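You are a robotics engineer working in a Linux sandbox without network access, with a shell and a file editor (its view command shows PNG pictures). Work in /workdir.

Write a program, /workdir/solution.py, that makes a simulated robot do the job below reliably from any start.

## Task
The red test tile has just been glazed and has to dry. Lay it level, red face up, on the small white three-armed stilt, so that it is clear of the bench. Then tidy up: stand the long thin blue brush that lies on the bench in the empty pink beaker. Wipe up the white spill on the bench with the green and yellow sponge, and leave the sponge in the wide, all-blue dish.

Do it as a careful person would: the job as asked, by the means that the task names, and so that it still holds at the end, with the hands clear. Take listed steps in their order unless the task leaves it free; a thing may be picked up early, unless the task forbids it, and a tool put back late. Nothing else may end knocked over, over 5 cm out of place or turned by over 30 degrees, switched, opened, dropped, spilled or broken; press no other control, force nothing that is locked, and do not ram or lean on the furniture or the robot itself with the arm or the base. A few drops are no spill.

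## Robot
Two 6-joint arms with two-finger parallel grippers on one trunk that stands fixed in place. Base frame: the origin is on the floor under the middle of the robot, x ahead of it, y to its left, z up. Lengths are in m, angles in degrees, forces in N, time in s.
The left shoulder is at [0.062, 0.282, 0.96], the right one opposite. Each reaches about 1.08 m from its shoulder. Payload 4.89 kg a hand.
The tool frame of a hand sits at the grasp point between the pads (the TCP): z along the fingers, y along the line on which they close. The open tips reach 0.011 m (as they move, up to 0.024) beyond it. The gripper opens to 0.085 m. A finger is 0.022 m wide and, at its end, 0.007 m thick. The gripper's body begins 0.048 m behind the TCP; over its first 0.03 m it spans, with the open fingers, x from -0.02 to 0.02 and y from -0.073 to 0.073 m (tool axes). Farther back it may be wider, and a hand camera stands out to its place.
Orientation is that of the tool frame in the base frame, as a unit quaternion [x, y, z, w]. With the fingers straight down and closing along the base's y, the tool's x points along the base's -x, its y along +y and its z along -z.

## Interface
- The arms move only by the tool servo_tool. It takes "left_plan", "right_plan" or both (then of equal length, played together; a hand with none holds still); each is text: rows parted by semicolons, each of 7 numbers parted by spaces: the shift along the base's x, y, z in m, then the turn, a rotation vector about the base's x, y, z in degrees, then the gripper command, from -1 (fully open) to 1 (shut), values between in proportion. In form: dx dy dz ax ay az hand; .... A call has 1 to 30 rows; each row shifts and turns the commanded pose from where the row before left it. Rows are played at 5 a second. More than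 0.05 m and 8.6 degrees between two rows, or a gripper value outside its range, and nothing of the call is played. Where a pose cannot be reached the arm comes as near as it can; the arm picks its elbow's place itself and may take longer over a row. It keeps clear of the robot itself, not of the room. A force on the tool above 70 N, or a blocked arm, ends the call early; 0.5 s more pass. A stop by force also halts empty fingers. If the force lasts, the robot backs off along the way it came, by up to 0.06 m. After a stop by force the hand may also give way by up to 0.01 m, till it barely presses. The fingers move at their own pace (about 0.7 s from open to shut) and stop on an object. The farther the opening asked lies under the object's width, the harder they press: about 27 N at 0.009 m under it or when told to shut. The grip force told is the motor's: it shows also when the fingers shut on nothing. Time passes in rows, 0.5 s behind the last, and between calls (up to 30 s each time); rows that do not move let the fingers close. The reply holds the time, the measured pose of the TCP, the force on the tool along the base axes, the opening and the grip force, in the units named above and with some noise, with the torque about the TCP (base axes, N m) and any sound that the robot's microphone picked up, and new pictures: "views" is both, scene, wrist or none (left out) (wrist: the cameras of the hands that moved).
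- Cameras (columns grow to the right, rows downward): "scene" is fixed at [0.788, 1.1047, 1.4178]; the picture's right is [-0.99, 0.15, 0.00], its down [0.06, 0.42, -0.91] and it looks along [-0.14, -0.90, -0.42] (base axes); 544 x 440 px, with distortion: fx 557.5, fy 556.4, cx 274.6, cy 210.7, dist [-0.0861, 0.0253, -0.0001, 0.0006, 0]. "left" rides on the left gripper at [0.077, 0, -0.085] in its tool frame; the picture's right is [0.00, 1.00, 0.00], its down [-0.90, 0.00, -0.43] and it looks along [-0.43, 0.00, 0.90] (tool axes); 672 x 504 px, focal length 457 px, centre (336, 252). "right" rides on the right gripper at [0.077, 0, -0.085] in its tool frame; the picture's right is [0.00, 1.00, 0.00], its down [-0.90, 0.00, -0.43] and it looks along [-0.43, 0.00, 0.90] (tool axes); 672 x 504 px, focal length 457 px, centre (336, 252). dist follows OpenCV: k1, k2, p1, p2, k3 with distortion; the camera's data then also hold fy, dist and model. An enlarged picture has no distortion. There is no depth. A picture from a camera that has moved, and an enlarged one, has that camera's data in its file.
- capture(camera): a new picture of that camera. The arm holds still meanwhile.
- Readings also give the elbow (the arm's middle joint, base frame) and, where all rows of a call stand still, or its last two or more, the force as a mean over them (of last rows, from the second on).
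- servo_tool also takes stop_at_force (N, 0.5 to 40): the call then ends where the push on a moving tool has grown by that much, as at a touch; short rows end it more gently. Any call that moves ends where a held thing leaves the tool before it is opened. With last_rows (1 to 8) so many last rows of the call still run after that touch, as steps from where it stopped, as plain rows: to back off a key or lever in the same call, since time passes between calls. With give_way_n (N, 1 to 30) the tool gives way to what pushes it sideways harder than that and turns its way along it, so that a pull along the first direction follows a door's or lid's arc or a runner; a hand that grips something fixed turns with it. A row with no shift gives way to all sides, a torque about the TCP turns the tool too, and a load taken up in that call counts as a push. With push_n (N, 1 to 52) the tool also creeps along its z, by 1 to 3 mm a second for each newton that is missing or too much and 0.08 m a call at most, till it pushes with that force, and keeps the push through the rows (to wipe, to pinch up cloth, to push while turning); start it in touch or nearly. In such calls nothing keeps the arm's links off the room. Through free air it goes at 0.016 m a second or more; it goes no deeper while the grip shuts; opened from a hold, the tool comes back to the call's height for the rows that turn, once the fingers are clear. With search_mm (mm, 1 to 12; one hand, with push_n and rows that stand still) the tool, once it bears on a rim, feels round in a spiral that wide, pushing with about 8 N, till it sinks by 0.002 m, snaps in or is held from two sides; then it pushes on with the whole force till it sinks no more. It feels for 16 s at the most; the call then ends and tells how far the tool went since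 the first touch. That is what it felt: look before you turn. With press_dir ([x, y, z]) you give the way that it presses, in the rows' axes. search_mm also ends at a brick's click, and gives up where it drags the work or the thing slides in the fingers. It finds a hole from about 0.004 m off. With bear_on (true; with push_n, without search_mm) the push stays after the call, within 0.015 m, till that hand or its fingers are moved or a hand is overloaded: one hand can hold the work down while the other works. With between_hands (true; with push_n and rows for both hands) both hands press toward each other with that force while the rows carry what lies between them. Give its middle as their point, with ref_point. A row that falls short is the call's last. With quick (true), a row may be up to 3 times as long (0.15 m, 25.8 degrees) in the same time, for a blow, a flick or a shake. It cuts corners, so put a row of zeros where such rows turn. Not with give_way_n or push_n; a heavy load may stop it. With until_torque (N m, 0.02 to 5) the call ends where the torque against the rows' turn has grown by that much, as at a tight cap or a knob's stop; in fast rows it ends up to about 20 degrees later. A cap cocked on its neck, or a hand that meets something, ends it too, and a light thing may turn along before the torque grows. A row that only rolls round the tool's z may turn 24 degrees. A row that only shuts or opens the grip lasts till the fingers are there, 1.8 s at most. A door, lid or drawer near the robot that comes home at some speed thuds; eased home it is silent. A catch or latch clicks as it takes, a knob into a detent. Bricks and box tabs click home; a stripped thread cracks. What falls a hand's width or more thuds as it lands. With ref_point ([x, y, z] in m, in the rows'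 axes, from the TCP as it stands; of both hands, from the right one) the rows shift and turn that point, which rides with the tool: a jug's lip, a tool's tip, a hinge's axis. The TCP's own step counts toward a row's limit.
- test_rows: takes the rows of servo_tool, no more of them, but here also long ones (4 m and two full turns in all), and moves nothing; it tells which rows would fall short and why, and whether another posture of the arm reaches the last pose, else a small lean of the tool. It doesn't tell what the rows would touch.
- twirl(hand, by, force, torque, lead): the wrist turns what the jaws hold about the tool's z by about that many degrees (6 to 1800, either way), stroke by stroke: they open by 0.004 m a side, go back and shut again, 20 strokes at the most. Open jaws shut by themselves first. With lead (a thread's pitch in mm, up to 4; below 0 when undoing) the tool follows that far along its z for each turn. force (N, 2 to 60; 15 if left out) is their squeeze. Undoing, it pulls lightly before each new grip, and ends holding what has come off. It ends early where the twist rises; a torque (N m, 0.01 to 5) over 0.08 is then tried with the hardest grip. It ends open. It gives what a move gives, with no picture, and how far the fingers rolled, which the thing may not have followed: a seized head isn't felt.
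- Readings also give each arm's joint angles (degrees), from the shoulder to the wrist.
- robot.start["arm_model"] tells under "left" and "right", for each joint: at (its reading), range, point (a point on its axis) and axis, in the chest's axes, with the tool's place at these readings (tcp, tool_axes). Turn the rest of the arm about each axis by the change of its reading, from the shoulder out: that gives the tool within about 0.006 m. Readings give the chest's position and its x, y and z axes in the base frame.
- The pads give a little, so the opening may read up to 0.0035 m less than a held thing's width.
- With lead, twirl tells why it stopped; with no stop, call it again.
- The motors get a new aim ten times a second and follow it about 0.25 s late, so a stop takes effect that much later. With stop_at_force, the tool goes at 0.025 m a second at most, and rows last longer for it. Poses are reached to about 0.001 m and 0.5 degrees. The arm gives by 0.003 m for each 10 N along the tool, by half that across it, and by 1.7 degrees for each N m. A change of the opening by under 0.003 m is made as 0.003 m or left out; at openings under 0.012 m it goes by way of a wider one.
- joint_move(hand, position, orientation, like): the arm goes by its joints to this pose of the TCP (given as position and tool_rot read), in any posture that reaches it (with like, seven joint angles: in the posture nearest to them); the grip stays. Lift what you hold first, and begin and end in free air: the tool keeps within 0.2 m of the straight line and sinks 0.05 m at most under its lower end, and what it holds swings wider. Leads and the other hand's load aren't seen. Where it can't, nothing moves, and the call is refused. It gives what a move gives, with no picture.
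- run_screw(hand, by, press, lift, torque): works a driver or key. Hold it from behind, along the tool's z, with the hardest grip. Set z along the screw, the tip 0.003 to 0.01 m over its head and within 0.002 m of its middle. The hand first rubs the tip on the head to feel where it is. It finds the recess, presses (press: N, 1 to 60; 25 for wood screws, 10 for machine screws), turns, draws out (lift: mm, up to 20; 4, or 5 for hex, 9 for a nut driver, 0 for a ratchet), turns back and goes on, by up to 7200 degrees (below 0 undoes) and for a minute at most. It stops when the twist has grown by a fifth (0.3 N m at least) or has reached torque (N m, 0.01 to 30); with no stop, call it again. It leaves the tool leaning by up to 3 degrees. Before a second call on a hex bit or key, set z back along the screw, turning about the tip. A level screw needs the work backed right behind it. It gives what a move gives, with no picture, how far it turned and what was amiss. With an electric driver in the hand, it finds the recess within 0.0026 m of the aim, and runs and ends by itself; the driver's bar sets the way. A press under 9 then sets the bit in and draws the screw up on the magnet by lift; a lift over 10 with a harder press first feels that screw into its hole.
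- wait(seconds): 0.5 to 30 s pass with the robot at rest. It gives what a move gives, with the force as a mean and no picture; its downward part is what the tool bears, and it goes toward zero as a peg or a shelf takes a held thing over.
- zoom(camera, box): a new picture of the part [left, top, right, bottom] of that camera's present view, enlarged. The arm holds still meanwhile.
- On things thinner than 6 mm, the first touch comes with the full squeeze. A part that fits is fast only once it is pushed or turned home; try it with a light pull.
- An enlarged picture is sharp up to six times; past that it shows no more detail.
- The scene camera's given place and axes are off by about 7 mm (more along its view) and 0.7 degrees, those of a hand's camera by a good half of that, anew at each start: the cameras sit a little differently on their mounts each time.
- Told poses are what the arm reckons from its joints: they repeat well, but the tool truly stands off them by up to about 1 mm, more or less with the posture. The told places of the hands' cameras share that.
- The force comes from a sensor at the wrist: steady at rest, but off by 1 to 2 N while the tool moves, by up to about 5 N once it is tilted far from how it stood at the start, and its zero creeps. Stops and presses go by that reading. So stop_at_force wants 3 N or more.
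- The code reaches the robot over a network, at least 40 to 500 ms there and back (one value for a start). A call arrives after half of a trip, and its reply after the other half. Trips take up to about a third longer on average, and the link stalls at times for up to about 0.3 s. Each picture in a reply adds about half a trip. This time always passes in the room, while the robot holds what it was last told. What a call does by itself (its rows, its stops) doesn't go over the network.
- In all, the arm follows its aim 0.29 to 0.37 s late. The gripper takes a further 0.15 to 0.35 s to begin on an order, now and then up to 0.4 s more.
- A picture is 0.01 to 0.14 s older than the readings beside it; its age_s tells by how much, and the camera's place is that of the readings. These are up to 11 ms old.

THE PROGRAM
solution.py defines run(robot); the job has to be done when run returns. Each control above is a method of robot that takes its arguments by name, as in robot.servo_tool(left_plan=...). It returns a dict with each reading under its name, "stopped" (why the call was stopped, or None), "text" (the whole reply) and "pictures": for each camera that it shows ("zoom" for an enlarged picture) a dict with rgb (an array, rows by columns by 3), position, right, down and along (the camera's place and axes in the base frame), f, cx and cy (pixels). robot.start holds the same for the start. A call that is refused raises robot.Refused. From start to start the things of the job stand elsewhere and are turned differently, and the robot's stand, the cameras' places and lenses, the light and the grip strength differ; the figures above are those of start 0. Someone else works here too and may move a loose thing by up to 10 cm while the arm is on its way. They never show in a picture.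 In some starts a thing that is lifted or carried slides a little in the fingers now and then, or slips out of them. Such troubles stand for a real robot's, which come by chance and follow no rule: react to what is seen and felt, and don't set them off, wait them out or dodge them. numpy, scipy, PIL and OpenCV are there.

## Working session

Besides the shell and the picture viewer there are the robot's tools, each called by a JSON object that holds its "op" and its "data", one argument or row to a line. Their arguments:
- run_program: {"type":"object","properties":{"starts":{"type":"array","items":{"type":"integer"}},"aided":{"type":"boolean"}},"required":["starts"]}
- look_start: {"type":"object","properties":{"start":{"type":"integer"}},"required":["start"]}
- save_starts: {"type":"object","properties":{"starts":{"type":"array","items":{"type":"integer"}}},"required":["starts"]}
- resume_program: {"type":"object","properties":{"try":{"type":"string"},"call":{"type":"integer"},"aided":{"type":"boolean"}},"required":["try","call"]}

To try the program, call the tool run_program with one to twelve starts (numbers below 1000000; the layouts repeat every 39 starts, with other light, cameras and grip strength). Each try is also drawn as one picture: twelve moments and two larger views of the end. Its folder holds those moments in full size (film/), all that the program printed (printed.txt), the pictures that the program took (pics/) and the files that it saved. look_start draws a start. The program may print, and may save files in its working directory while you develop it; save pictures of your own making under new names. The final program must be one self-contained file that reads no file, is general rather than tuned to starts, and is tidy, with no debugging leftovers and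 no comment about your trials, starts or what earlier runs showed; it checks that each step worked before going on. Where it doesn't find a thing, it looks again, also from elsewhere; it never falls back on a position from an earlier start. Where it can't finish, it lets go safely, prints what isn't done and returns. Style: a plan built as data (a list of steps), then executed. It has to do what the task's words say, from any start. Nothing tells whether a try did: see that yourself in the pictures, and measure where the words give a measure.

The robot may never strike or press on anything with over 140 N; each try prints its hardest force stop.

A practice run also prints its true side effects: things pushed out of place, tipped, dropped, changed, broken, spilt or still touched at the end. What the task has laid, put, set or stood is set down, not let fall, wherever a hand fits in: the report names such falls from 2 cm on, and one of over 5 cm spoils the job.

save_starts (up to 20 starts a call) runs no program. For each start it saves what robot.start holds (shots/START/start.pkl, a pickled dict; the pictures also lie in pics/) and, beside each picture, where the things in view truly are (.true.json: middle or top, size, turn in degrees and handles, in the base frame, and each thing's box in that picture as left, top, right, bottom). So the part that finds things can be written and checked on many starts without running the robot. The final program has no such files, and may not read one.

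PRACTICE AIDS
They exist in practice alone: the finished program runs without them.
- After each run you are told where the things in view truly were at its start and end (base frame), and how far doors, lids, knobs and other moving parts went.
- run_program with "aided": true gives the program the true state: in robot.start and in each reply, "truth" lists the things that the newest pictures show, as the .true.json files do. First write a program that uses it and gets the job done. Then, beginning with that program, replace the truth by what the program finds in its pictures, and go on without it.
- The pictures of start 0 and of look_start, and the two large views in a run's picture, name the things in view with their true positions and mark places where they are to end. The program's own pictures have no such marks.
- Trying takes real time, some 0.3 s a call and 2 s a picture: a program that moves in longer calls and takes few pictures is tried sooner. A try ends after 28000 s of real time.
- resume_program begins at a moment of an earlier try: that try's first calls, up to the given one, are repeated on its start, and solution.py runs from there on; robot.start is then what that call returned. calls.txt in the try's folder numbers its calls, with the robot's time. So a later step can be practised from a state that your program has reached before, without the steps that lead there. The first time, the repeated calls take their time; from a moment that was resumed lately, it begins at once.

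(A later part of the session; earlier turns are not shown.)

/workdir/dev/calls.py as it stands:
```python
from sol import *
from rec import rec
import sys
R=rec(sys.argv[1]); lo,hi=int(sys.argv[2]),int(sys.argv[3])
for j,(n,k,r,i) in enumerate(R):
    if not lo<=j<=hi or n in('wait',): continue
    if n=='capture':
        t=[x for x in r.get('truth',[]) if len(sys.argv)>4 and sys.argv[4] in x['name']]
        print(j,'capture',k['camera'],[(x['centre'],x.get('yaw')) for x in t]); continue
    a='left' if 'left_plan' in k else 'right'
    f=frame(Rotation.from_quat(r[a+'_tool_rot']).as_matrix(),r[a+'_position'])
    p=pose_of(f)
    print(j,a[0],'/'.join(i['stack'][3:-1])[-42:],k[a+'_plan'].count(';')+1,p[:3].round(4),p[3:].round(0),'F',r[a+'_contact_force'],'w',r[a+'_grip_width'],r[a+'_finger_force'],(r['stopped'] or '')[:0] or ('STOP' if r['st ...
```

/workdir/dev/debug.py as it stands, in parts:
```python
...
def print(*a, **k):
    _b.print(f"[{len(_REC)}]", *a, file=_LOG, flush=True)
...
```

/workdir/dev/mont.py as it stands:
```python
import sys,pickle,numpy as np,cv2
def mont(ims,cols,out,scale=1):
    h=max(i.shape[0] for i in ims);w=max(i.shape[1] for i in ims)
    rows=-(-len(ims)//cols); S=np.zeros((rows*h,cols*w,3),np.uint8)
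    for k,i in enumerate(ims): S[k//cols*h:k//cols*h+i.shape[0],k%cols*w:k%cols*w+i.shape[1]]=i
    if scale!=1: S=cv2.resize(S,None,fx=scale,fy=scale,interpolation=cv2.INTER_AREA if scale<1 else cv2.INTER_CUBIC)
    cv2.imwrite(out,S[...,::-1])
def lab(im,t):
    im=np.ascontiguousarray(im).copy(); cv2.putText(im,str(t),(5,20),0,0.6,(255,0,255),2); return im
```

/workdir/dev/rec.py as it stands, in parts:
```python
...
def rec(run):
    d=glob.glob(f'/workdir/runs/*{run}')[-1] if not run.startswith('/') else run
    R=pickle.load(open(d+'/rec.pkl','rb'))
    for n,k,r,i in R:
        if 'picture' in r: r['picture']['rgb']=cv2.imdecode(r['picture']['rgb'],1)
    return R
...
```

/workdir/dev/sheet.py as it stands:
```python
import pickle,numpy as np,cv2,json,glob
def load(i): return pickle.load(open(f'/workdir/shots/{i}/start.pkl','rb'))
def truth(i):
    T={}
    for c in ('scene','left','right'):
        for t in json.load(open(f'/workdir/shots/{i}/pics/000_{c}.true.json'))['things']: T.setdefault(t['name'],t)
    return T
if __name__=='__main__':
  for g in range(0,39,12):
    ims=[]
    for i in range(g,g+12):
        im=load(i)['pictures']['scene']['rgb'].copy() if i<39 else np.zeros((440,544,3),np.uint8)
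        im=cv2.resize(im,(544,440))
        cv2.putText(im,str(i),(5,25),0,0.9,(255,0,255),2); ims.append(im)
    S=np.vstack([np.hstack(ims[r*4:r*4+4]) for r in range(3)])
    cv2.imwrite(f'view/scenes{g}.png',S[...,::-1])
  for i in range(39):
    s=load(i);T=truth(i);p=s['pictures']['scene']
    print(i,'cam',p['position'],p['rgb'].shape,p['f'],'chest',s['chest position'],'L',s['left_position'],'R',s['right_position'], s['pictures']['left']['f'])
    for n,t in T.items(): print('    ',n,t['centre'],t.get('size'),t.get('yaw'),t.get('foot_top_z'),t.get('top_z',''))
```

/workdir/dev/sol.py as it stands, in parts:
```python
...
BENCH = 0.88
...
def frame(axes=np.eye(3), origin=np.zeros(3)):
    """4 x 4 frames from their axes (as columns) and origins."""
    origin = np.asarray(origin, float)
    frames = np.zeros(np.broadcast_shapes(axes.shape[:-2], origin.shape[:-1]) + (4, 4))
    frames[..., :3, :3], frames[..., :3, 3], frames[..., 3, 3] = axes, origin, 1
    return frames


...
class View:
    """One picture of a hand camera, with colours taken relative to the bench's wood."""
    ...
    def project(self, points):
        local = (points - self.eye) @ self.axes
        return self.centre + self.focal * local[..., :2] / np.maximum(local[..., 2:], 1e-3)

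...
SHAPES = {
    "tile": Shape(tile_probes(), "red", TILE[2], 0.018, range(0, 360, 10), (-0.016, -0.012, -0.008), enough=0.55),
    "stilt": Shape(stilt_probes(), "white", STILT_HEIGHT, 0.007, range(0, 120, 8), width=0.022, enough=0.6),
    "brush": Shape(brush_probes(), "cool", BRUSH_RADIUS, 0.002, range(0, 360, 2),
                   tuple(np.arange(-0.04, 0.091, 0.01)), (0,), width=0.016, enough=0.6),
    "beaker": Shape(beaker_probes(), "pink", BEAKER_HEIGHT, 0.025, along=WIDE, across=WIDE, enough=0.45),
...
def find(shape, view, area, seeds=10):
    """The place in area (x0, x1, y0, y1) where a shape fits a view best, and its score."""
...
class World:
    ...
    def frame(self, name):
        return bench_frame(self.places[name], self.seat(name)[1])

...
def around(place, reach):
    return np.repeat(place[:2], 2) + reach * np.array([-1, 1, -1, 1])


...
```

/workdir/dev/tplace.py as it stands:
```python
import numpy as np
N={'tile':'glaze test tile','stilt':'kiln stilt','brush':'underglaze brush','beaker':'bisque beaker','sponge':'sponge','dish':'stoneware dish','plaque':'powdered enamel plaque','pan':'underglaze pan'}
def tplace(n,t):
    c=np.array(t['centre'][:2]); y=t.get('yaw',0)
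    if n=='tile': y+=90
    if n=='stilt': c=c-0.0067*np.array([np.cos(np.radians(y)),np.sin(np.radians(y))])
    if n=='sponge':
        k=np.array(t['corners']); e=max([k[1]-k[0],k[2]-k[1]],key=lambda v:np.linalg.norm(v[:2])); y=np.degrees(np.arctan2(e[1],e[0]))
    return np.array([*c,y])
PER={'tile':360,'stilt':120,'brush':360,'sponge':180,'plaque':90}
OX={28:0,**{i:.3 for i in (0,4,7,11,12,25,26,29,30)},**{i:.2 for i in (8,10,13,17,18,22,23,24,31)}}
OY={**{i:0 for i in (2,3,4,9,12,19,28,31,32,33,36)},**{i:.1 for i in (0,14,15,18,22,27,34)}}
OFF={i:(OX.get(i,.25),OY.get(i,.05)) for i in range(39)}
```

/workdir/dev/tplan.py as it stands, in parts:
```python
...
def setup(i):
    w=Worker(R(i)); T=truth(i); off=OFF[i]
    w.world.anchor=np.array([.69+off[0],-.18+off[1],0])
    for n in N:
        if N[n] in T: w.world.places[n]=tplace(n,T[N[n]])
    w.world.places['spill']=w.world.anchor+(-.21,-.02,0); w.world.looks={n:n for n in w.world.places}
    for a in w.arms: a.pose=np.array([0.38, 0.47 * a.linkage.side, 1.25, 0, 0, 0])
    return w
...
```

View /workdir/view/rec.png

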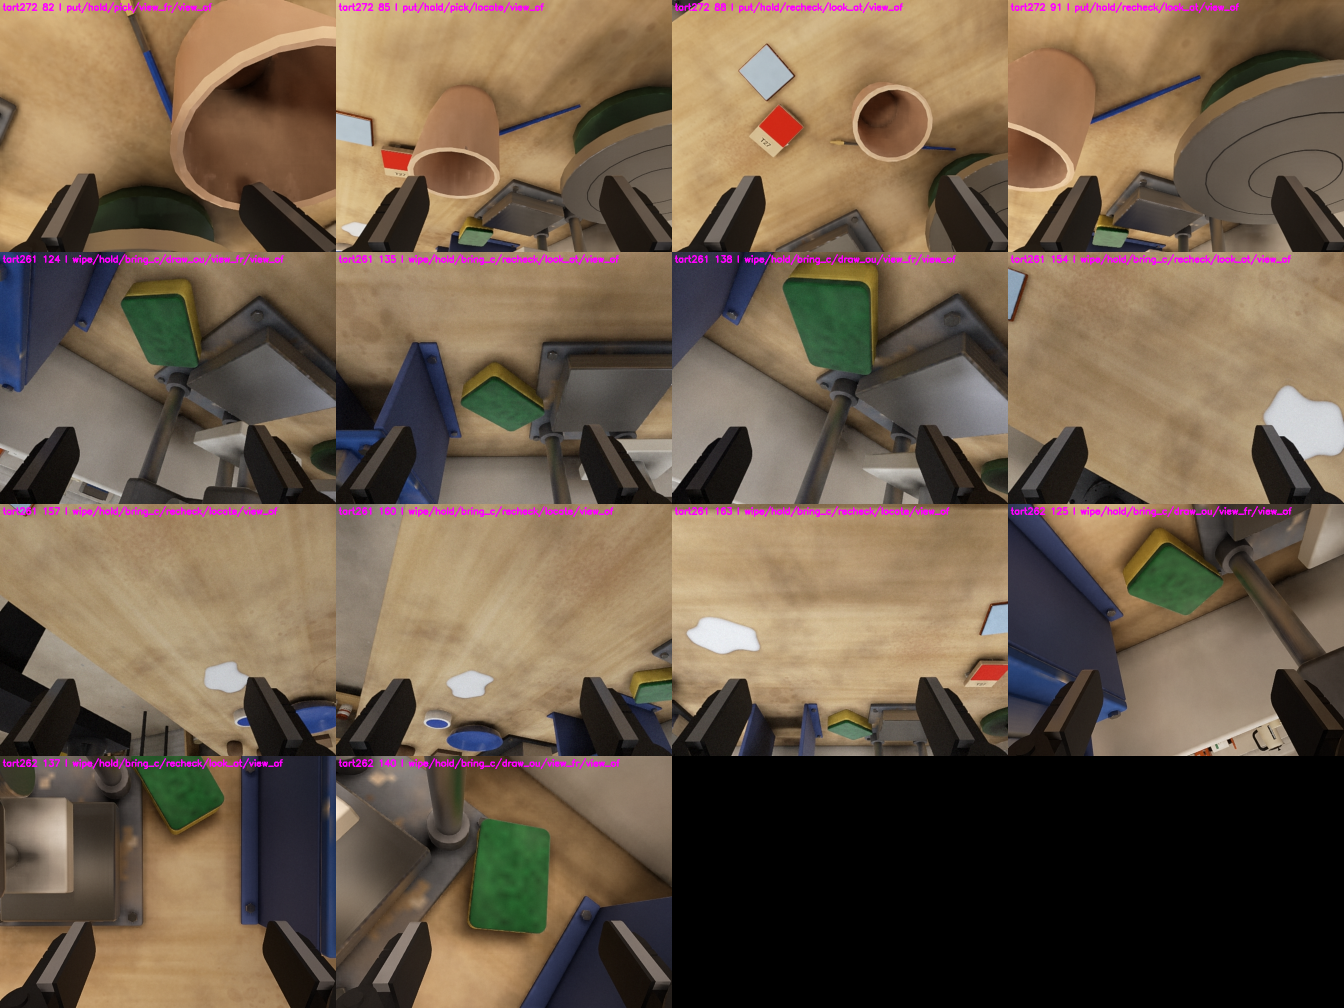

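```bash
cd /workdir/dev; cat > tscene.py <<'E'
from tplan import *
from mont import *
ims=[];out=[]
for i in range(39):
    w=setup(i); p=dict(w.robot.start['pictures']['scene'])
    if i==0: print({k:v for k,v in p.items() if k!='rgb'})
    K=lambda fy:np.array([[p['f'],0,p['cx']-.5],[0,fy,p['cy']-.5],[0,0,1]])
    p['rgb']=cv2.undistort(p['rgb'],K(p['fy']),np.array(p['dist']),None,K(p['f']))
    t=time.time(); v=View(p,frame(),np.zeros(3),np.zeros((0,4)))
    b=w.world.places['beaker']; pl,sc=find(SHAPES['beaker'],v,around(b,.15))
    others=max(find(SHAPES['beaker'],v,around(b+d,.05))[1] for d in [(.08,0,0),(-.08,0,0),(0,.08,0),(0,-.08,0)])
    out.append(f"{i}: {sc:.2f} {((pl-b)[:2]*1000).round().astype(int).tolist() if pl is not None else None} o{others:.2f}")
    c=v.project(np.array([[b[0],b[1],BENCH+.05]]))[0].astype(int); im=cv2.copyMakeBorder(p['rgb'],100,100,100,100,0)[c[1]+20:c[1]+180,c[0]+20:c[0]+180]; ims.append(lab(np.ascontiguousarray(im),str(i)))
print(' | '.join(out)); mont(ims,8,'/workdir/view/rec.png',1)
E
python tscene.py; python calls.py 018_start261 126 153 | grep "draw_out/\(set_op\|glide\|touch\)" | cut -c1-3,32-150;  python calls.py 018_start262 126 150 | grep "draw_out/\(set_op\|glide\|touch\)" | cut -c1-3,32-150
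```

```text
{'position': array([0.788 , 1.1047, 1.4178]), 'right': array([-0.9882,  0.1529,  0.    ]), 'down': array([ 0.0648,  0.419 , -0.9057]), 'along': array([-0.1385, -0.895 , -0.424 ]), 'f': 557.5, 'cx': 274.6, 'cy': 210.7, 'fy': 556.4, 'dist': array([-0.0861,  0.0253, -0.0001,  0.0006,  0.    ]), 'model': 'radial', 'age_s': 0.039}
0: 0.82 [-4, 4] o0.21 | 1: 0.88 [11, 8] o0.16 | 2: 0.38 [81, -1] o0.38 | 3: 0.79 [-11, 0] o0.00 | 4: 0.43 [-35, 50] o0.43 | 5: 0.36 [5, -17] o0.33 | 6: 0.87 [0, 6] o0.16 | 7: 0.88 [5, 6] o0.00 | 8: 0.81 [0, -5] o0.26 | 9: 0.37 [-143, 97] o0.44 | 10: 0.74 [-12, -14] o0.26 | 11: 0.38 [7, 28] o0.20 | 12: 0.43 [56, 21] o0.43 | 13: 0.85 [0, -13] o0.25 | 14: 0.66 [-19, 9] o0.00 | 15: 0.74 [-10, -14] o0.28 | 16: 0.72 [-12, -14] o0.13 | 17: 0.57 [-3, -25] o0.20 | 18: 0.45 [93, 76] o0.35 | 19: 0.87 [-1, -6] o0.27 | 20: 0.31 [145, 116] o0.29 | 21: 0.34 [-12, 90] o0.34 | 22: 0.49 [108, -29] o0.49 | 23: 0.78 [-2, -14] o0.00 | 24: 0.43 [-31, -46] o0.48 | 25: 0.80 [-12, -14] o0.23 | 26: 0.87 [-14, 5] o0.00 | 27: 0.72 [-12, -1] o0.23 | 28: 0.68 [12, -1] o0.14 | 29: 0.78 [-6, -3] o0.18 | 30: 0.87 [-4, -1] o0.28 | 31: 0.83 [-9, -6] o0.00 | 32: 0.72 [-9, 12] o0.00 | 33: 0.74 [5, 8] o0.00 | 34: 0.48 [135, 34] o0.23 | 35: 0.67 [14, 15] o0.00 | 36: 0.80 [-12, -7] o0.27 | 37: 0.72 [-12, 2] o0.00 | 38: 0.74 [-14, 23] o0.15
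127t/touch/glide 13 [1.0164 0.0643 0.9146] [ 34.  30. -18.] F [-2.1, 1.2, 2.1] w 0.0707 1.1 
128t/set_opening 3 [1.016  0.0654 0.9182] [ 34.  30. -18.] F [-4.4, 5.1, 7.6] w 0.0201 14.7 
129t/glide 14 [0.9503 0.0582 0.9156] [ 34.  30. -19.] F [2.7, 2.9, 4.2] w 0.0167 0.8 STOP
130t/set_opening 3 [0.9504 0.0583 0.9153] [ 34.  30. -19.] F [-0.1, 1.2, 0.9] w 0.0699 0.1 
132t/set_opening 3 [0.9227 0.0551 0.9529] [ 33.  30. -18.] F [0.0, 1.2, 0.3] w 0.0847 0.1 
139t/set_opening 3 [0.9773 0.0824 1.0134] [ 38.  30. -18.] F [-0.7, 1.1, 0.8] w 0.0699 0.0 
143t/touch/glide 12 [1.0109 0.0627 0.9139] [-142.  -30.   18.] F [-0.8, 1.4, 0.8] w 0.0699 0.0 
144t/set_opening 3 [1.0102 0.064  0.9181] [-142.  -30.   18.] F [-4.0, 3.9, 6.7] w 0.0205 13.7 
145t/glide 14 [0.9439 0.0572 0.9135] [-142.  -30.   18.] F [4.1, 2.9, 5.5] w 0.0152 1.9 
146t/set_opening 3 [0.9438 0.0566 0.9136] [-142.  -30.   18.] F [0.1, 1.2, 1.8] w 0.041 0.4 
147t/glide 30 [0.7051 0.0384 0.9113] [-142.  -30.   18.] F [1.9, 2.0, 3.5] w 0.041 0.1 
148t/glide 2 [0.6923 0.0358 0.9124] [-142.  -30.   18.] F [-0.3, 1.3, 0.5] w 0.041 0.0 
149t/set_opening 3 [0.6923 0.0358 0.9124] [-142.  -30.   18.] F [-0.4, 1.2, 0.2] w 0.0699 0.0 
151t/set_opening 3 [0.6648 0.0308 0.9526] [-142.  -30.   18.] F [-0.1, 1.3, 0.0] w 0.0851 0.0 
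126t/set_opening 3 [ 0.7711 -0.0457  1.0464] [-15.  30.  18.] F [1.0, -0.4, 0.8] w 0.0704 0.0 
128t/touch/glide 15 [ 0.8197 -0.0389  0.9091] [ 7. 45. -6.] F [0.2, -0.3, 3.1] w 0.0704 0.5 
129t/set_opening 3 [ 0.8194 -0.0389  0.9121] [ 8. 45. -6.] F [-2.0, 1.4, 8.3] w 0.02 12.9 
130t/glide 14 [ 0.7563 -0.0381  0.9064] [ 8. 45. -6.] F [4.3, 0.5, 3.4] w 0.0163 0.0 STOP
131t/set_opening 3 [ 0.7574 -0.036   0.9059] [ 8. 44. -6.] F [5.6, 4.5, 1.9] w 0.0688 0.1 
133t/set_opening 3 [ 0.7159 -0.0391  0.9464] [ 8. 45. -6.] F [1.3, -0.2, 1.7] w 0.0851 0.2 
141t/set_opening 3 [ 0.7931 -0.0412  0.9904] [-144.  -38.   12.] F [0.5, -0.1, 0.8] w 0.0699 0.0 
143t/touch/glide 14 [ 0.8175 -0.041   0.9141] [-157.  -37.   18.] F [0.8, 0.1, 2.2] w 0.0699 0.2 
144t/set_opening 3 [ 0.8166 -0.0404  0.9168] [-157.  -37.   18.] F [-0.7, 1.3, 5.1] w 0.0189 11.0 
145t/glide 14 [ 0.7609 -0.0412  0.9122] [-157.  -37.   18.] F [1.6, -0.3, 1.7] w 0.0161 0.1 STOP
146t/set_opening 3 [ 0.7607 -0.0413  0.9124] [-157.  -37.   18.] F [1.6, -0.7, 1.8] w 0.0699 0.0 
148t/set_opening 3 [ 0.7256 -0.0417  0.9523] [-157.  -37.   18.] F [1.3, -0.4, 1.2] w 0.0849 0.0 
```

View /workdir/view/rec.png

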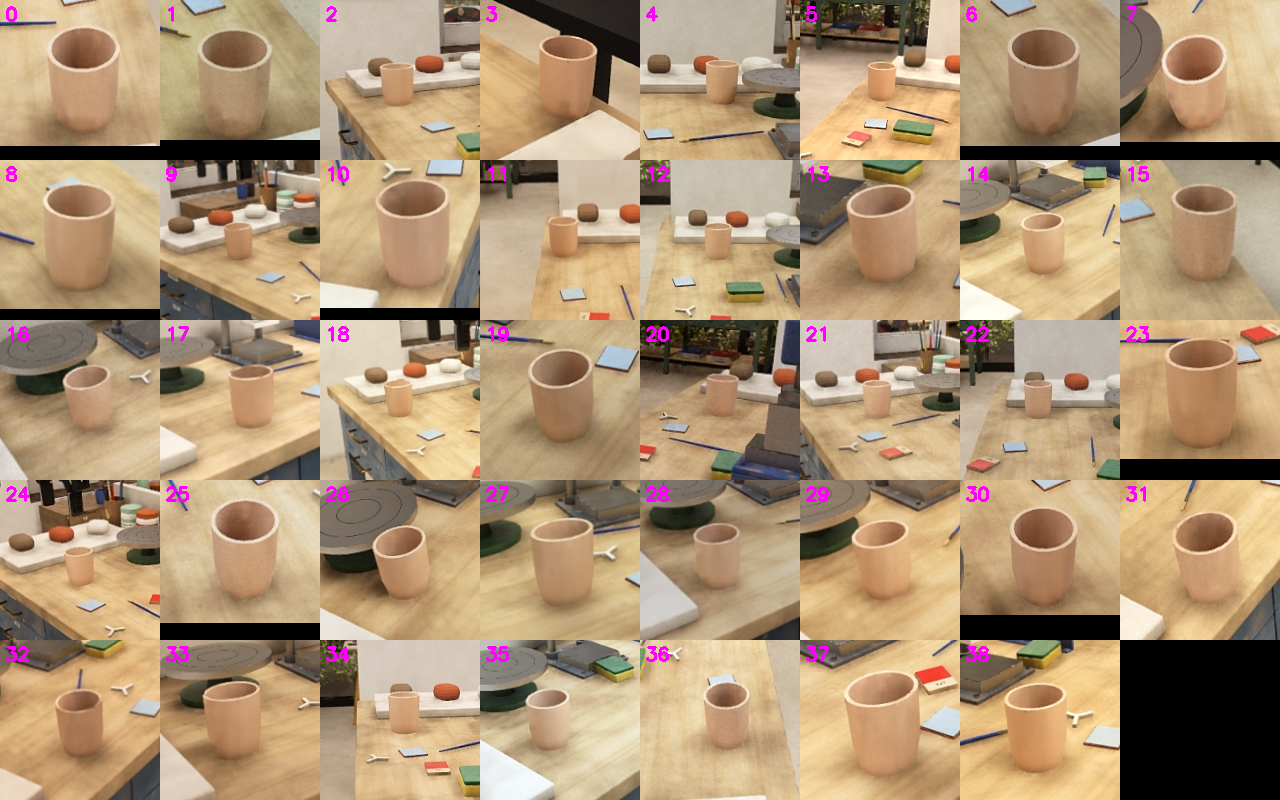

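```bash
cd /workdir/dev; wc -l parts/*; cat parts/00_head.py parts/10_geom.py parts/20_vision.py
```

```text
   34 parts/00_head.py
  209 parts/10_geom.py
  308 parts/20_vision.py
  178 parts/30_world.py
   92 parts/40_arm.py
  258 parts/50_choose.py
  462 parts/60_worker.py
 1541 total
"""Tile onto the stilt, brush into the beaker, spill wiped up, sponge into the dish.

Everything is found in the pictures of the hand cameras. Moves are planned against a
model of the arms and of the bench machines, and contacts are made by touch.
Lengths are in m and angles in degrees. A hand pose is (x, y, z, yaw, pitch, roll); a
place on the bench is (x, y, yaw).
"""
from copy import copy
from dataclasses import dataclass

import cv2
import numpy as np
from scipy import ndimage
from scipy.sparse.csgraph import dijkstra
from scipy.spatial.transform import Rotation

BENCH = 0.88
OPEN = 0.085
CAMERA_AT = np.array([0.077, 0.0, -0.085])
CAMERA_AXES = np.array([(0.0, 1.0, 0.0), (-0.903, 0.0, -0.429), (-0.429, 0.0, 0.903)]).T
UP = np.array([0.0, 0.0, 1.0])

TILE = (0.070, 0.050, 0.009)
SPONGE, SCOURER = (0.090, 0.060, 0.032), 0.007
STILT_HEIGHT = 0.008
BRUSH_LENGTH, BRUSH_RADIUS = 0.200, 0.0035
BEAKER_RADIUS, BEAKER_HEIGHT, BEAKER_FLOOR = 0.0435, 0.104, 0.008
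DISH_RADIUS, DISH_HEIGHT, DISH_FLOOR = 0.072, 0.030, 0.010


class Trouble(Exception):
    """A step did not go as planned and has to be taken up again."""


# ---------------------------------------------------------------- geometry

def turn(axis, degrees):
    """Rotation matrices about a base axis (0, 1 or 2)."""
    angle = np.radians(np.asarray(degrees, float))
    i, j = (axis + 1) % 3, (axis + 2) % 3
    matrix = np.zeros(angle.shape + (3, 3))
    matrix[..., axis, axis] = 1
    matrix[..., i, i] = matrix[..., j, j] = np.cos(angle)
    matrix[..., j, i] = np.sin(angle)
    matrix[..., i, j] = -np.sin(angle)
    return matrix


def frame(axes=np.eye(3), origin=np.zeros(3)):
    """4 x 4 frames from their axes (as columns) and origins."""
    origin = np.asarray(origin, float)
    frames = np.zeros(np.broadcast_shapes(axes.shape[:-2], origin.shape[:-1]) + (4, 4))
    frames[..., :3, :3], frames[..., :3, 3], frames[..., 3, 3] = axes, origin, 1
    return frames


def hand_frame(pose):
    """The tool frame at a pose. All angles zero: fingers down, camera on the robot's side.

    A positive pitch swings the fingers away from the camera's side; roll leans them about
    the level line that yaw points along.
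    """
    pose = np.asarray(pose, float)
    return frame(turn(2, pose[..., 3]) @ turn(0, pose[..., 5]) @ turn(1, 180 - pose[..., 4]), pose[..., :3])


def pose_of(frames):
    angles = (np.arctan2(-frames[..., 0, 1], frames[..., 1, 1]),
              np.arctan2(-frames[..., 2, 0], -frames[..., 2, 2]),
              np.arcsin(np.clip(frames[..., 2, 1], -1, 1)))
    return np.concatenate([frames[..., :3, 3], np.degrees(np.stack(angles, -1))], -1)


def bench_frame(place, height=0.0):
    """The frame of a thing at a place: on its underside, with x along its length."""
    place = np.asarray(place, float)
    return frame(turn(2, place[..., 2]), place * (1, 1, 0) + (BENCH + height) * UP)


def place_of(frames):
    yaw = np.degrees(np.arctan2(frames[..., 1, 0], frames[..., 0, 0]))
    return np.stack([frames[..., 0, 3], frames[..., 1, 3], yaw], -1)


def located(frames, points):
    """Points given in a frame (or in each of many), seen from outside it."""
    return points @ np.swapaxes(frames[..., :3, :3], -1, -2) + frames[..., None, :3, 3]


def shifted(pose, shift):
    moved = np.array(pose, float)
    moved[..., :3] += shift
    return moved


def backed(pose, distance):
    """A pose drawn back along the fingers."""
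    return shifted(pose, -distance * hand_frame(pose)[..., :3, 2])


def wrap(degrees, period=360):
    return (degrees + period / 2) % period - period / 2


def grid(*values):
    """All combinations of the given values, one to a row."""
    return np.stack(np.meshgrid(*values, indexing="ij"), -1).reshape(-1, len(values)).astype(float)


def line(start, end, count):
    return np.linspace(np.asarray(start, float), np.asarray(end, float), count)


def dot(a, b):
    return np.sum(a * b, -1)


def apart(a, b):
    return np.linalg.norm(np.asarray(a)[..., :2] - np.asarray(b)[..., :2], axis=-1)


def climb(score, start, step, rounds=6):
    """Pattern search for the best score near start; score takes many rows at once."""
    best, step = np.array(start, float), np.array(step, float)
    moves = grid(*[(0, -1, 1) if size else (0,) for size in step])
    for _ in range(rounds):
        for _ in range(8):
            scores = score(best + moves * step)
            pick = int(np.argmax(scores))
            best = best + moves[pick] * step
            if pick == 0:
                break
        step = step / 2
    return best, float(scores[pick])


# ---------------------------------------------------------------- the shape of hands and arms

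def tip_reach(opening):
    """How far the fingertips reach beyond the TCP."""
    return float(np.interp(opening, (0.022, 0.035, 0.046, 0.0595, 0.072, 0.085),
                           (0.0242, 0.023, 0.0215, 0.019, 0.0153, 0.011)))


def tip_corners(opening):
    half = opening / 2
    return grid((-0.011, 0.011), (-half - 0.007, -half, half, half + 0.007), (tip_reach(opening),))


def pad_points(opening):
    """Points over a finger's pad, brought to the middle plane of the hand."""
    return grid(np.linspace(-0.011, 0.011, 12), (0,), tip_reach(opening) - np.linspace(0, 0.035, 36))


def balls(start, end, radius, count):
    return np.column_stack([line(start, end, count), np.full(count, radius)])


def finger_balls(opening):
    """Balls (x, y, z, radius) that fill the two fingers, in the tool frame."""
    half, tip, share = opening / 2, tip_reach(opening), opening / OPEN
    elbow = (half + 0.020, tip - 0.048)
    knuckle = (0.051 + 0.011 * share ** 0.5, -0.060 - 0.026 * share)
    parts = []
    for side in (-1, 1):
        for x in (-0.006, 0.006):
            parts.append(balls((x, side * (half + 0.004), tip - 0.005),
                               (x, side * (half + 0.006), tip - 0.033), 0.0055, 4))
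            parts.append(balls((x, side * elbow[0], elbow[1]),
                               (x, side * knuckle[0], knuckle[1]), 0.013, 4))
        parts.append(balls((0, side * (half + 0.006), tip - 0.052), (0, side * 0.02, -0.075), 0.018, 3))
    return np.vstack(parts)


BODY_BALLS = np.vstack([
    balls((0, -0.012, -0.072), (0, 0.012, -0.072), 0.024, 2),
    balls((0, 0, -0.120), (0, 0, -0.272), 0.041, 7),
    balls((0.079, 0, -0.100), (0.079, 0, -0.100), 0.021, 1),
    balls((0.045, 0, -0.118), (0.062, 0, -0.110), 0.012, 2),
    balls((-0.044, -0.01, -0.094), (-0.044, 0.01, -0.094), 0.018, 2),
])

LOAD_BALLS = {
    "tile": grid(np.linspace(-0.029, 0.029, 6), np.linspace(-0.019, 0.019, 4), (0.0045,), (0.007,)),
    "sponge": grid(np.linspace(-0.032, 0.032, 4), (-0.016, 0, 0.016), (0.016,), (0.017,)),
    "brush": balls((-0.096, 0, BRUSH_RADIUS), (0.096, 0, BRUSH_RADIUS), 0.004, 17),
}


def moved_balls(frames, parts):
    centres = located(frames, parts[:, :3])
    return np.concatenate([centres, np.broadcast_to(parts[:, 3:], centres.shape[:-1] + (1,))], -1)


class Linkage:
    """The kinematics of one arm (side 1 is left, -1 right), elbow up."""
    UPPER, FORE, SIDESTEP, WRIST, HAND = 0.425, 0.392, 0.134, 0.100, 0.242

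    def __init__(self, side):
        self.side, self.base = side, np.array([0.06, 0.42 * side, 0.96])

    def swing(self, frames):
        """The arm's heading, and how far ahead of and above the shoulder the wrist is."""
        x, y, z = np.moveaxis(frames[..., :3, 3] - self.HAND * frames[..., :3, 2] - self.base, -1, 0)
        ahead = np.sqrt(np.maximum(x * x + y * y - self.SIDESTEP ** 2, 1e-6))
        return np.degrees(np.arctan2(y, x) + self.side * np.arctan2(self.SIDESTEP, ahead)), ahead, z

    def poses(self, frames):
        """Poses of tool frames, with the yaw counted so that the last joint is in its range."""
        poses, heading = pose_of(frames), self.swing(frames)[0]
        poses[..., 3] = heading + wrap(poses[..., 3] - heading)
        return poses

    def posture(self, poses):
        """For each pose: the degrees left to the nearest joint limit, and balls along the links."""
        frames = hand_frame(poses)
        tool_x, tool_z = frames[:, :3, 0], frames[:, :3, 2]
        heading, ahead, height = self.swing(frames)
        out, across, _ = np.moveaxis(turn(2, heading), -1, 0)
        tilt = np.arctan2(-dot(tool_z, out), -tool_z[:, 2])
        wrist_axis = np.cos(tilt)[:, None] * out - np.sin(tilt)[:, None] * UP
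        ahead, height = ahead - self.WRIST * np.cos(tilt), height + self.WRIST * np.sin(tilt)
        cosine = (ahead ** 2 + height ** 2 - self.UPPER ** 2 - self.FORE ** 2) / (2 * self.UPPER * self.FORE)
        bend = np.arccos(np.clip(cosine, -1, 1))
        rise = np.arctan2(height, ahead) + np.arctan2(self.FORE * np.sin(bend), self.UPPER + self.FORE * np.cos(bend))
        twist = np.degrees(np.arctan2(dot(tool_x, np.cross(tool_z, wrist_axis)), -dot(tool_x, wrist_axis)))
        twist = poses[:, 3] - heading + wrap(twist - poses[:, 3] + heading)
        nod = 90 + np.degrees(bend - rise - tilt)
        slack = np.min([np.degrees(bend) - 12, 145 - np.degrees(bend), 168 - np.abs(twist), nod + 45, 200 - nod,
                        65 - np.degrees(np.abs(np.arcsin(dot(tool_z, across)))), 80 - np.abs(heading),
                        138 - np.degrees(rise)], 0)
        elbow = self.base + self.UPPER * (np.cos(rise)[:, None] * out + np.sin(rise)[:, None] * UP)
        wrist = self.base + ahead[:, None] * out + height[:, None] * UP
        inward = -self.side * across
        corner = wrist + self.SIDESTEP * inward
        links = [(elbow - 0.02 * inward, elbow + 0.15 * inward, 0.062, 3), (elbow, wrist, 0.048, 9),
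                 (wrist, wrist, 0.07, 1), (wrist - 0.03 * inward, corner, 0.048, 5),
                 (corner - 0.03 * wrist_axis, corner + self.WRIST * wrist_axis, 0.043, 4)]
        parts = [np.dstack([np.linspace(start, end, count, axis=1), np.full((len(poses), count), radius)])
                 for start, end, radius, count in links]
        return slack, np.concatenate(parts + [moved_balls(frames, BODY_BALLS)], 1)


# ---------------------------------------------------------------- seeing

WOOD = np.array([0.80, 0.66, 0.45], np.float32)


def ramp(value, low, high):
    return np.clip((value - low) / (high - low), 0, 1)


COLOURS = {
    "red": lambda r, g, b: ramp((r - np.maximum(g, b)) / r, 0.25, 0.65),
    "blue": lambda r, g, b: ramp((b - r) / (b + r + 0.05), 0.02, 0.34),
    "cool": lambda r, g, b: ramp((b - r) / (b + r + 0.05), -0.22, 0.12),
    "green": lambda r, g, b: ramp((g - np.maximum(r, b)) / (g + 0.03), -0.08, 0.20),
    "yellow": lambda r, g, b: ramp(1 - b / g, 0.36, 0.52) * ramp(g / r, 0.7, 0.8) * ramp(g / r, 1.2, 1.05),
    "white": lambda r, g, b: ramp(b / r, 0.62, 0.86) * ramp(b / r, 1.5, 1.2) * ramp(b, 0.35, 0.55),
    "pink": lambda r, g, b: (ramp((r - g) / (np.abs(r - b) + 0.03), 0.36, 0.54)
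                             * ramp(g / r, 0.3, 0.45) * ramp(b / r, 0.95, 0.8)),
    "light": lambda r, g, b: np.log(g + b) / 0.22,
}


class View:
    """One picture of a hand camera, with colours taken relative to the bench's wood."""

    def __init__(self, picture, tool, mount_error, in_the_way):
        self.eye = picture["position"] + tool[:3, :3] @ mount_error
        self.axes = np.column_stack([picture[key] for key in ("right", "down", "along")])
        self.focal, self.centre = picture["f"], np.array([picture["cx"], picture["cy"]]) - 0.5
        rgb = cv2.GaussianBlur(picture["rgb"].astype(np.float32) / 255, (0, 0), 0.6) + 0.01
        self.hidden = np.zeros(rgb.shape[:2], np.uint8)
        points = located(tool, in_the_way[:, :3])
        depths = np.maximum((points - self.eye) @ self.axes[:, 2], 0.02)
        for pixel, radius in zip(self.project(points), in_the_way[:, 3] * self.focal / depths):
            cv2.circle(self.hidden, tuple(int(v) for v in pixel), int(radius * 1.1) + 2, 1, -1)
        r, g, b = np.moveaxis(rgb, -1, 0)
        woody = (r > 0.3) & (g > 0.7 * r) & (g < 1.02 * r) & (b > 0.35 * r) & (b < 0.9 * g)
        woody &= np.abs(self.cast(np.stack(np.indices(r.shape)[::-1], -1), BENCH) - self.eye).max(-1) < 0.8
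        self.rgb = rgb * WOOD / (np.median(rgb[woody], 0) if woody.mean() > 0.05 else WOOD)
        self.maps = {}

    def lowered(self, height):
        """The same view with the bench's level raised, for things that lie on something."""
        view = copy(self)
        view.eye = self.eye - height * UP
        return view

    def project(self, points):
        local = (points - self.eye) @ self.axes
        return self.centre + self.focal * local[..., :2] / np.maximum(local[..., 2:], 1e-3)

    def cast(self, pixels, height):
        """Where the rays through these pixels meet a level plane."""
        rays = (pixels - self.centre) / self.focal @ self.axes[:, :2].T + self.axes[:, 2]
        return self.eye + rays * (height - self.eye[2]) / np.minimum(rays[..., 2:], -1e-3)

    def sample(self, colour, points):
        """How much of a colour shows at points; NaN where unseen."""
        if colour not in self.maps:
            amount = COLOURS[colour](*np.moveaxis(self.rgb, -1, 0))
            self.maps[colour] = np.where(self.hidden, np.nan, amount).astype(np.float32)
        pixels = np.clip(self.project(points), -10, 10000).astype(np.float32)
        rows = pixels.reshape(-1, *pixels.shape[-2:])
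        return cv2.remap(self.maps[colour], rows, None, cv2.INTER_LINEAR, borderValue=np.nan).reshape(points.shape[:-1])

    def plan_view(self, colour, area, height, cell):
        """A colour seen from above over area (x0, x1, y0, y1): the cells' points and amounts."""
        x, y = np.meshgrid(np.arange(area[0], area[1], cell), np.arange(area[2], area[3], cell))
        points = np.dstack([x, y, np.full(x.shape, BENCH + height)])
        return points, self.sample(colour, points)

    def match(self, probes, frames):
        """How well probes fit in each of the frames (-1 to 1), and the share of them in sight."""
        fits, shares = [], []
        for probe in probes:
            more, less = located(frames, probe.more), located(frames, probe.less)
            if probe.skirt:
                facing = dot(less - more, self.eye - more)[..., None] > 0
                more, less = (points - facing * probe.skirt * UP for points in (more, less))
            contrast = np.clip(self.sample(probe.colour, more) - self.sample(probe.colour, less), -1, 1)
            fits.append(np.nan_to_num(contrast).mean(-1))
            shares.append(np.isfinite(contrast).mean(-1))
        weights = [probe.weight for probe in probes]
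        return np.average(fits, 0, weights), np.average(shares, 0, weights)


@dataclass
class Probe:
    """Pairs of points on a thing, one with more of a colour than the other.

    skirt is how far the colour runs down those sides that face the camera.
    """
    colour: str
    weight: float
    more: np.ndarray
    less: np.ndarray
    skirt: float = 0.0


def edge(colour, weight, points, outward, inside, outside=None, skirt=0.0):
    """A probe across an edge, with more of the colour inside than outside."""
    more = np.vstack([points - outward * depth for depth in inside])
    less = np.vstack([points + outward * depth for depth in outside or inside])
    return Probe(colour, weight, more, less, skirt)


def outline(corners, height, count, closed=True):
    """Points along an anticlockwise polygon, and the outward direction at each."""
    corners = np.column_stack([corners, np.full(len(corners), height)])
    sides = list(zip(corners, np.roll(corners, -1, 0)))[:None if closed else -1]
    points = np.vstack([line(a, b, count + 2)[1:-1] for a, b in sides])
    outward = np.repeat([np.cross(b - a, UP) / np.linalg.norm(b - a) for a, b in sides], count, 0)
    return points, outward


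def rectangle(x0, x1, half):
    return [(x1, half), (x0, half), (x0, -half), (x1, -half)]


def circle(radius, height, count=24):
    outward = turn(2, np.arange(count) * 360 / count)[:, :, 0]
    return outward * radius + UP * height, outward


def tile_probes():
    top = TILE[2]
    label = line((-0.022, -0.006, top), (-0.022, 0.006, top), 7)
    bare = outline(rectangle(-0.035, -0.010, 0.025), top, 5, closed=False)
    return [edge("red", 4, *outline(rectangle(-0.0105, 0.0345, 0.0243), top, 5), (0.0007, 0.002, 0.004)),
            edge("light", 1, *bare, (0.0015, 0.003)),
            Probe("light", 1, np.vstack([label + (0.007, 0, 0), label - (0.007, 0, 0)]), np.vstack([label, label]))]


def stilt_probes():
    arm = outline([(0.007, -0.0035), (0.030, -0.0035), (0.030, 0.0035), (0.007, 0.0035)],
                  STILT_HEIGHT, 3, closed=False)
    arms = [np.vstack([part @ turn(2, angle).T for angle in (0, 120, 240)]) for part in arm]
    return [edge("white", 1, *arms, (0.002, 0.0035), (0.003, 0.006)),
            edge("light", 1, *arms, (0.001, 0.002, 0.0035), (0.001, 0.002, 0.004))]


def brush_probes():
    """The blue handle runs from the -x end to the dark ferrule; the bristles are at +x."""
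    def across(colour, weight, start, end, count):
        axis = np.tile(line((start, 0, BRUSH_RADIUS), (end, 0, BRUSH_RADIUS), count), (2, 1))
        outward = np.repeat([(0, 1, 0), (0, -1, 0)], count, 0)
        return edge(colour, weight, axis, outward, (0, -0.001), (0.007, 0.005))

    ferrule = across("light", 1, 0.058, 0.076, 4)
    ends = np.array([(-0.1, 0, BRUSH_RADIUS), (0.053, 0, BRUSH_RADIUS)])
    return [across("cool", 3, -0.096, 0.049, 12), across("blue", 2, -0.07, 0.049, 8),
            edge("blue", 1, ends, np.array([(-1, 0, 0), (1, 0, 0)]), (0.001, 0.002, 0.004, 0.007, 0.012)),
            Probe("light", 1, ferrule.less, ferrule.more)]


def beaker_probes():
    rim = circle(BEAKER_RADIUS - 0.003, BEAKER_HEIGHT)
    return [edge("light", 3, *rim, (0.001, 0), (-0.004, -0.007)),
            edge("light", 1, *rim, (0,), (0.005,)),
            edge("pink", 2, *rim, (0.008, 0.025), (0.012, 0.025))]


def face_probes(colour, size, skirt=0.0):
    corners = rectangle(-size[0] / 2, size[0] / 2, size[1] / 2)
    return [edge(colour, 1, *outline(corners, size[2], 5), (0.001, 0.003, 0.007), skirt=skirt)]


def on_edge_probes():
    """The sponge on a long edge, with its green face toward +y."""
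    x, top, y = np.array(SPONGE) / (2, 1, 2)
    seam = y - SCOURER
    yellow = outline([(-x, seam), (-x, -y), (x, -y), (x, seam)], top, 5, closed=False)
    green = outline([(x, seam), (x, y), (-x, y), (-x, seam)], top, 5, closed=False)
    between = line((-0.04, seam, top), (0.04, seam, top), 9)
    return [edge("yellow", 1, *yellow, (0.001, 0.003, 0.007), skirt=top),
            edge("green", 1, *green, (0.001, 0.003), skirt=top),
            edge("green", 1, between, np.array([0, -1, 0]), (0.001, 0.003)),
            edge("yellow", 1, between, np.array([0, 1, 0]), (0.001, 0.003))]


def mirrored(*edges):
    """Points along edges (start, end, outward) and their mirror images in y, with directions."""
    sides = [np.array([1, side, 1]) for side in (-1, 1)]
    return (np.vstack([line(start, end, 6) * side for side in sides for start, end, _ in edges]),
            np.repeat([outward * side for side in sides for _, _, outward in edges], 6, 0))


def extruder_probes():
    """The feet and the top plate of the blue stand, about the middle of its front edge."""
    feet = mirrored(((0.005, 0.081, 0.003), (0.08, 0.081, 0.003), (0, 1, 0)),
                    ((0, 0.056, 0.002), (0, 0.078, 0.002), (-1, 0, 0)),
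                    ((0.003, 0.053, 0), (0.04, 0.053, 0), (0, -1, 0)))
    plate = mirrored(((0, 0.02, 0.107), (0, 0.045, 0.107), (0, 0, -1)),
                     ((0.03, 0.061, 0.118), (0.15, 0.061, 0.118), (0, 1, 0)))
    return [edge("cool", 2, *feet, (0.001, 0.003, 0.005), (0.001, 0.003, 0.008)),
            edge("blue", 1, *plate, (0.001, 0.003, 0.006))]


@dataclass
class Shape:
    """How a thing looks: a patch of colour to seed the search, and probes to confirm it."""
    probes: list
    colour: str
    height: float
    patch: float
    yaws: tuple = (0,)
    along: tuple = (-0.004, 0, 0.004)
    across: tuple = (-0.004, 0, 0.004)
    width: float = 0.25
    enough: float = 0.5


WIDE = tuple(np.arange(-0.03, 0.031, 0.003))
SHAPES = {
    "tile": Shape(tile_probes(), "red", TILE[2], 0.018, range(0, 360, 10), (-0.016, -0.012, -0.008), enough=0.55),
    "stilt": Shape(stilt_probes(), "white", STILT_HEIGHT, 0.007, range(0, 120, 8), width=0.022, enough=0.6),
    "brush": Shape(brush_probes(), "cool", BRUSH_RADIUS, 0.002, range(0, 360, 2),
                   tuple(np.arange(-0.04, 0.091, 0.01)), (0,), width=0.016, enough=0.6),
    "beaker": Shape(beaker_probes(), "pink", BEAKER_HEIGHT, 0.025, along=WIDE, across=WIDE, enough=0.45),
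    "sponge": Shape(face_probes("green", SPONGE, skirt=SCOURER), "green", SPONGE[2], 0.022,
                    range(0, 180, 10), WIDE[6:15:2], WIDE[6:15:2]),
    "sponge upturned": Shape(face_probes("yellow", SPONGE, skirt=SPONGE[2] - SCOURER), "yellow", SPONGE[2], 0.022,
                             range(0, 180, 10), WIDE[6:15:2], WIDE[6:15:2]),
    "sponge on edge": Shape(on_edge_probes(), "yellow", SPONGE[1], 0.014, range(0, 360, 10), WIDE[::3], WIDE[::2]),
    "dish": Shape([edge("blue", 1, *circle(DISH_RADIUS - 0.002, DISH_HEIGHT), (0.001, 0.003, 0.008))],
                  "blue", DISH_HEIGHT, 0.045, along=WIDE, across=WIDE, enough=0.4),
    "pan": Shape([edge("blue", 1, *circle(0.024, 0.02), (0.001, 0.003, 0.006))], "blue", 0.02, 0.016),
    "plaque": Shape(face_probes("cool", (0.058, 0.058, 0.004)), "cool", 0.004, 0.022, range(0, 90, 10), enough=0.45),
    "spill": Shape([Probe("white", 1, circle(0.036, 0)[0], circle(0.068, 0)[0]),
                    Probe("white", 1, circle(0.028, 0)[0], circle(0.06, 0)[0])], "white", 0, 0.03, enough=0.4),
    "extruder": Shape(extruder_probes(), "blue", 0, 0.02, along=tuple(np.arange(-0.25, 0.02, 0.005)),
                      across=tuple(np.arange(-0.12, 0.121, 0.005)), enough=0.35),
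}


def find(shape, view, area, seeds=10):
    """The place in area (x0, x1, y0, y1) where a shape fits a view best, and its score."""
    cell = float(np.clip(shape.patch / 3, 0.0015, 0.005))
    points, amount = view.plan_view(shape.colour, area, shape.height, cell)
    amount = np.nan_to_num(amount)
    patch = shape.patch / cell
    amount = cv2.morphologyEx(amount, cv2.MORPH_TOPHAT, np.ones((int(shape.width / cell),) * 2, np.uint8))
    blobs = cv2.GaussianBlur(amount, (0, 0), patch) - cv2.GaussianBlur(amount, (0, 0), 2.5 * patch)
    peaks = (blobs == ndimage.maximum_filter(blobs, int(0.03 / cell))) & (blobs > 0.04)
    offsets = grid(shape.along, shape.across, shape.yaws)
    offsets[:, :2] = (turn(2, offsets[:, 2])[:, :2, :2] @ offsets[:, :2, None])[..., 0]

    best = None, 0.0
    for seed in points[peaks][np.argsort(-blobs[peaks])[:seeds]]:
        places = offsets + (seed[0], seed[1], 0)
        for start in places[np.argsort(-view.match(shape.probes, bench_frame(places))[0])[:3]]:
            fit = refit(shape, view, start)
            if fit[1] > best[1] and area[0] < fit[0][0] < area[1] and area[2] < fit[0][1] < area[3]:
                best = fit
    return best


def recognise(name, view, area):
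    """Of the ways that a thing may lie, the one that fits a view best, with its place and score."""
    return max(((look, *find(shape, view, area)) for look, shape in SHAPES.items() if look.split()[0] == name),
               key=lambda sighting: sighting[2])


def refit(shape, view, place):
    """The best place for a shape close to the given one, and its score."""
    return climb(lambda places: view.match(shape.probes, bench_frame(places))[0],
                 place, (0.004, 0.004, 4 if len(shape.yaws) > 1 else 0), rounds=5)


def fit_in_space(shape, views, guess, pivot, steps):
    """The best frame for a shape near a guess, and its score.

    steps tells along and about which of the pivot frame's axes the shape is free to move.
    """
    def frames(moves):
        axes = Rotation.from_rotvec(moves[..., 3:], degrees=True).as_matrix()
        return pivot @ frame(axes, moves[..., :3]) @ np.linalg.inv(pivot) @ guess

    move, score = climb(lambda moves: np.mean([view.match(shape.probes, frames(moves))[0] for view in views], 0),
                        np.zeros(6), steps, rounds=5)
    return frames(move), score


def mount_error(pictures, tool):
    """How far a hand camera sits from its told place, from where its open fingers show."""
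    bright = np.max([picture["rgb"].max(-1) for picture in pictures], 0).astype(np.float32)
    bright = np.log(cv2.GaussianBlur(bright, (0, 0), 1.0) + 20)
    picture = pictures[-1]
    axes = tool[:3, :3].T @ np.column_stack([picture[key] for key in ("right", "down", "along")])
    eye = (picture["position"] - tool[:3, 3]) @ tool[:3, :3]
    half, tip = OPEN / 2, tip_reach(OPEN)
    fingers = mirrored(((0.011, half + 0.002, tip), (0.011, half + 0.006, tip), (0, 0, 1)),
                       ((0.007, half, tip), (-0.007, half, tip), (0, -1, 0)),
                       ((-0.011, half, tip - 0.004), (-0.011, half, tip - 0.02), (0, -1, 0)))
    outline_probe = edge("light", 1, *fingers, (0.0002, 0.0005, 0.001))

    def score(errors):
        def level(points):
            local = (points - eye - errors[:, None]) @ axes
            pixels = (picture["cx"] - 0.5, picture["cy"] - 0.5) + picture["f"] * local[..., :2] / local[..., 2:]
            return cv2.remap(bright, pixels.astype(np.float32), None, cv2.INTER_LINEAR)
        return np.clip(level(outline_probe.less) - level(outline_probe.more), -0.6, 0.6).mean(-1)

    errors = grid(*[np.arange(-0.011, 0.0111, 0.001)] * 3)
    error, fit = climb(score, errors[np.argmax(score(errors))], [0.0005] * 3, rounds=3)
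    return error if fit > 0.3 else np.zeros(3)
```

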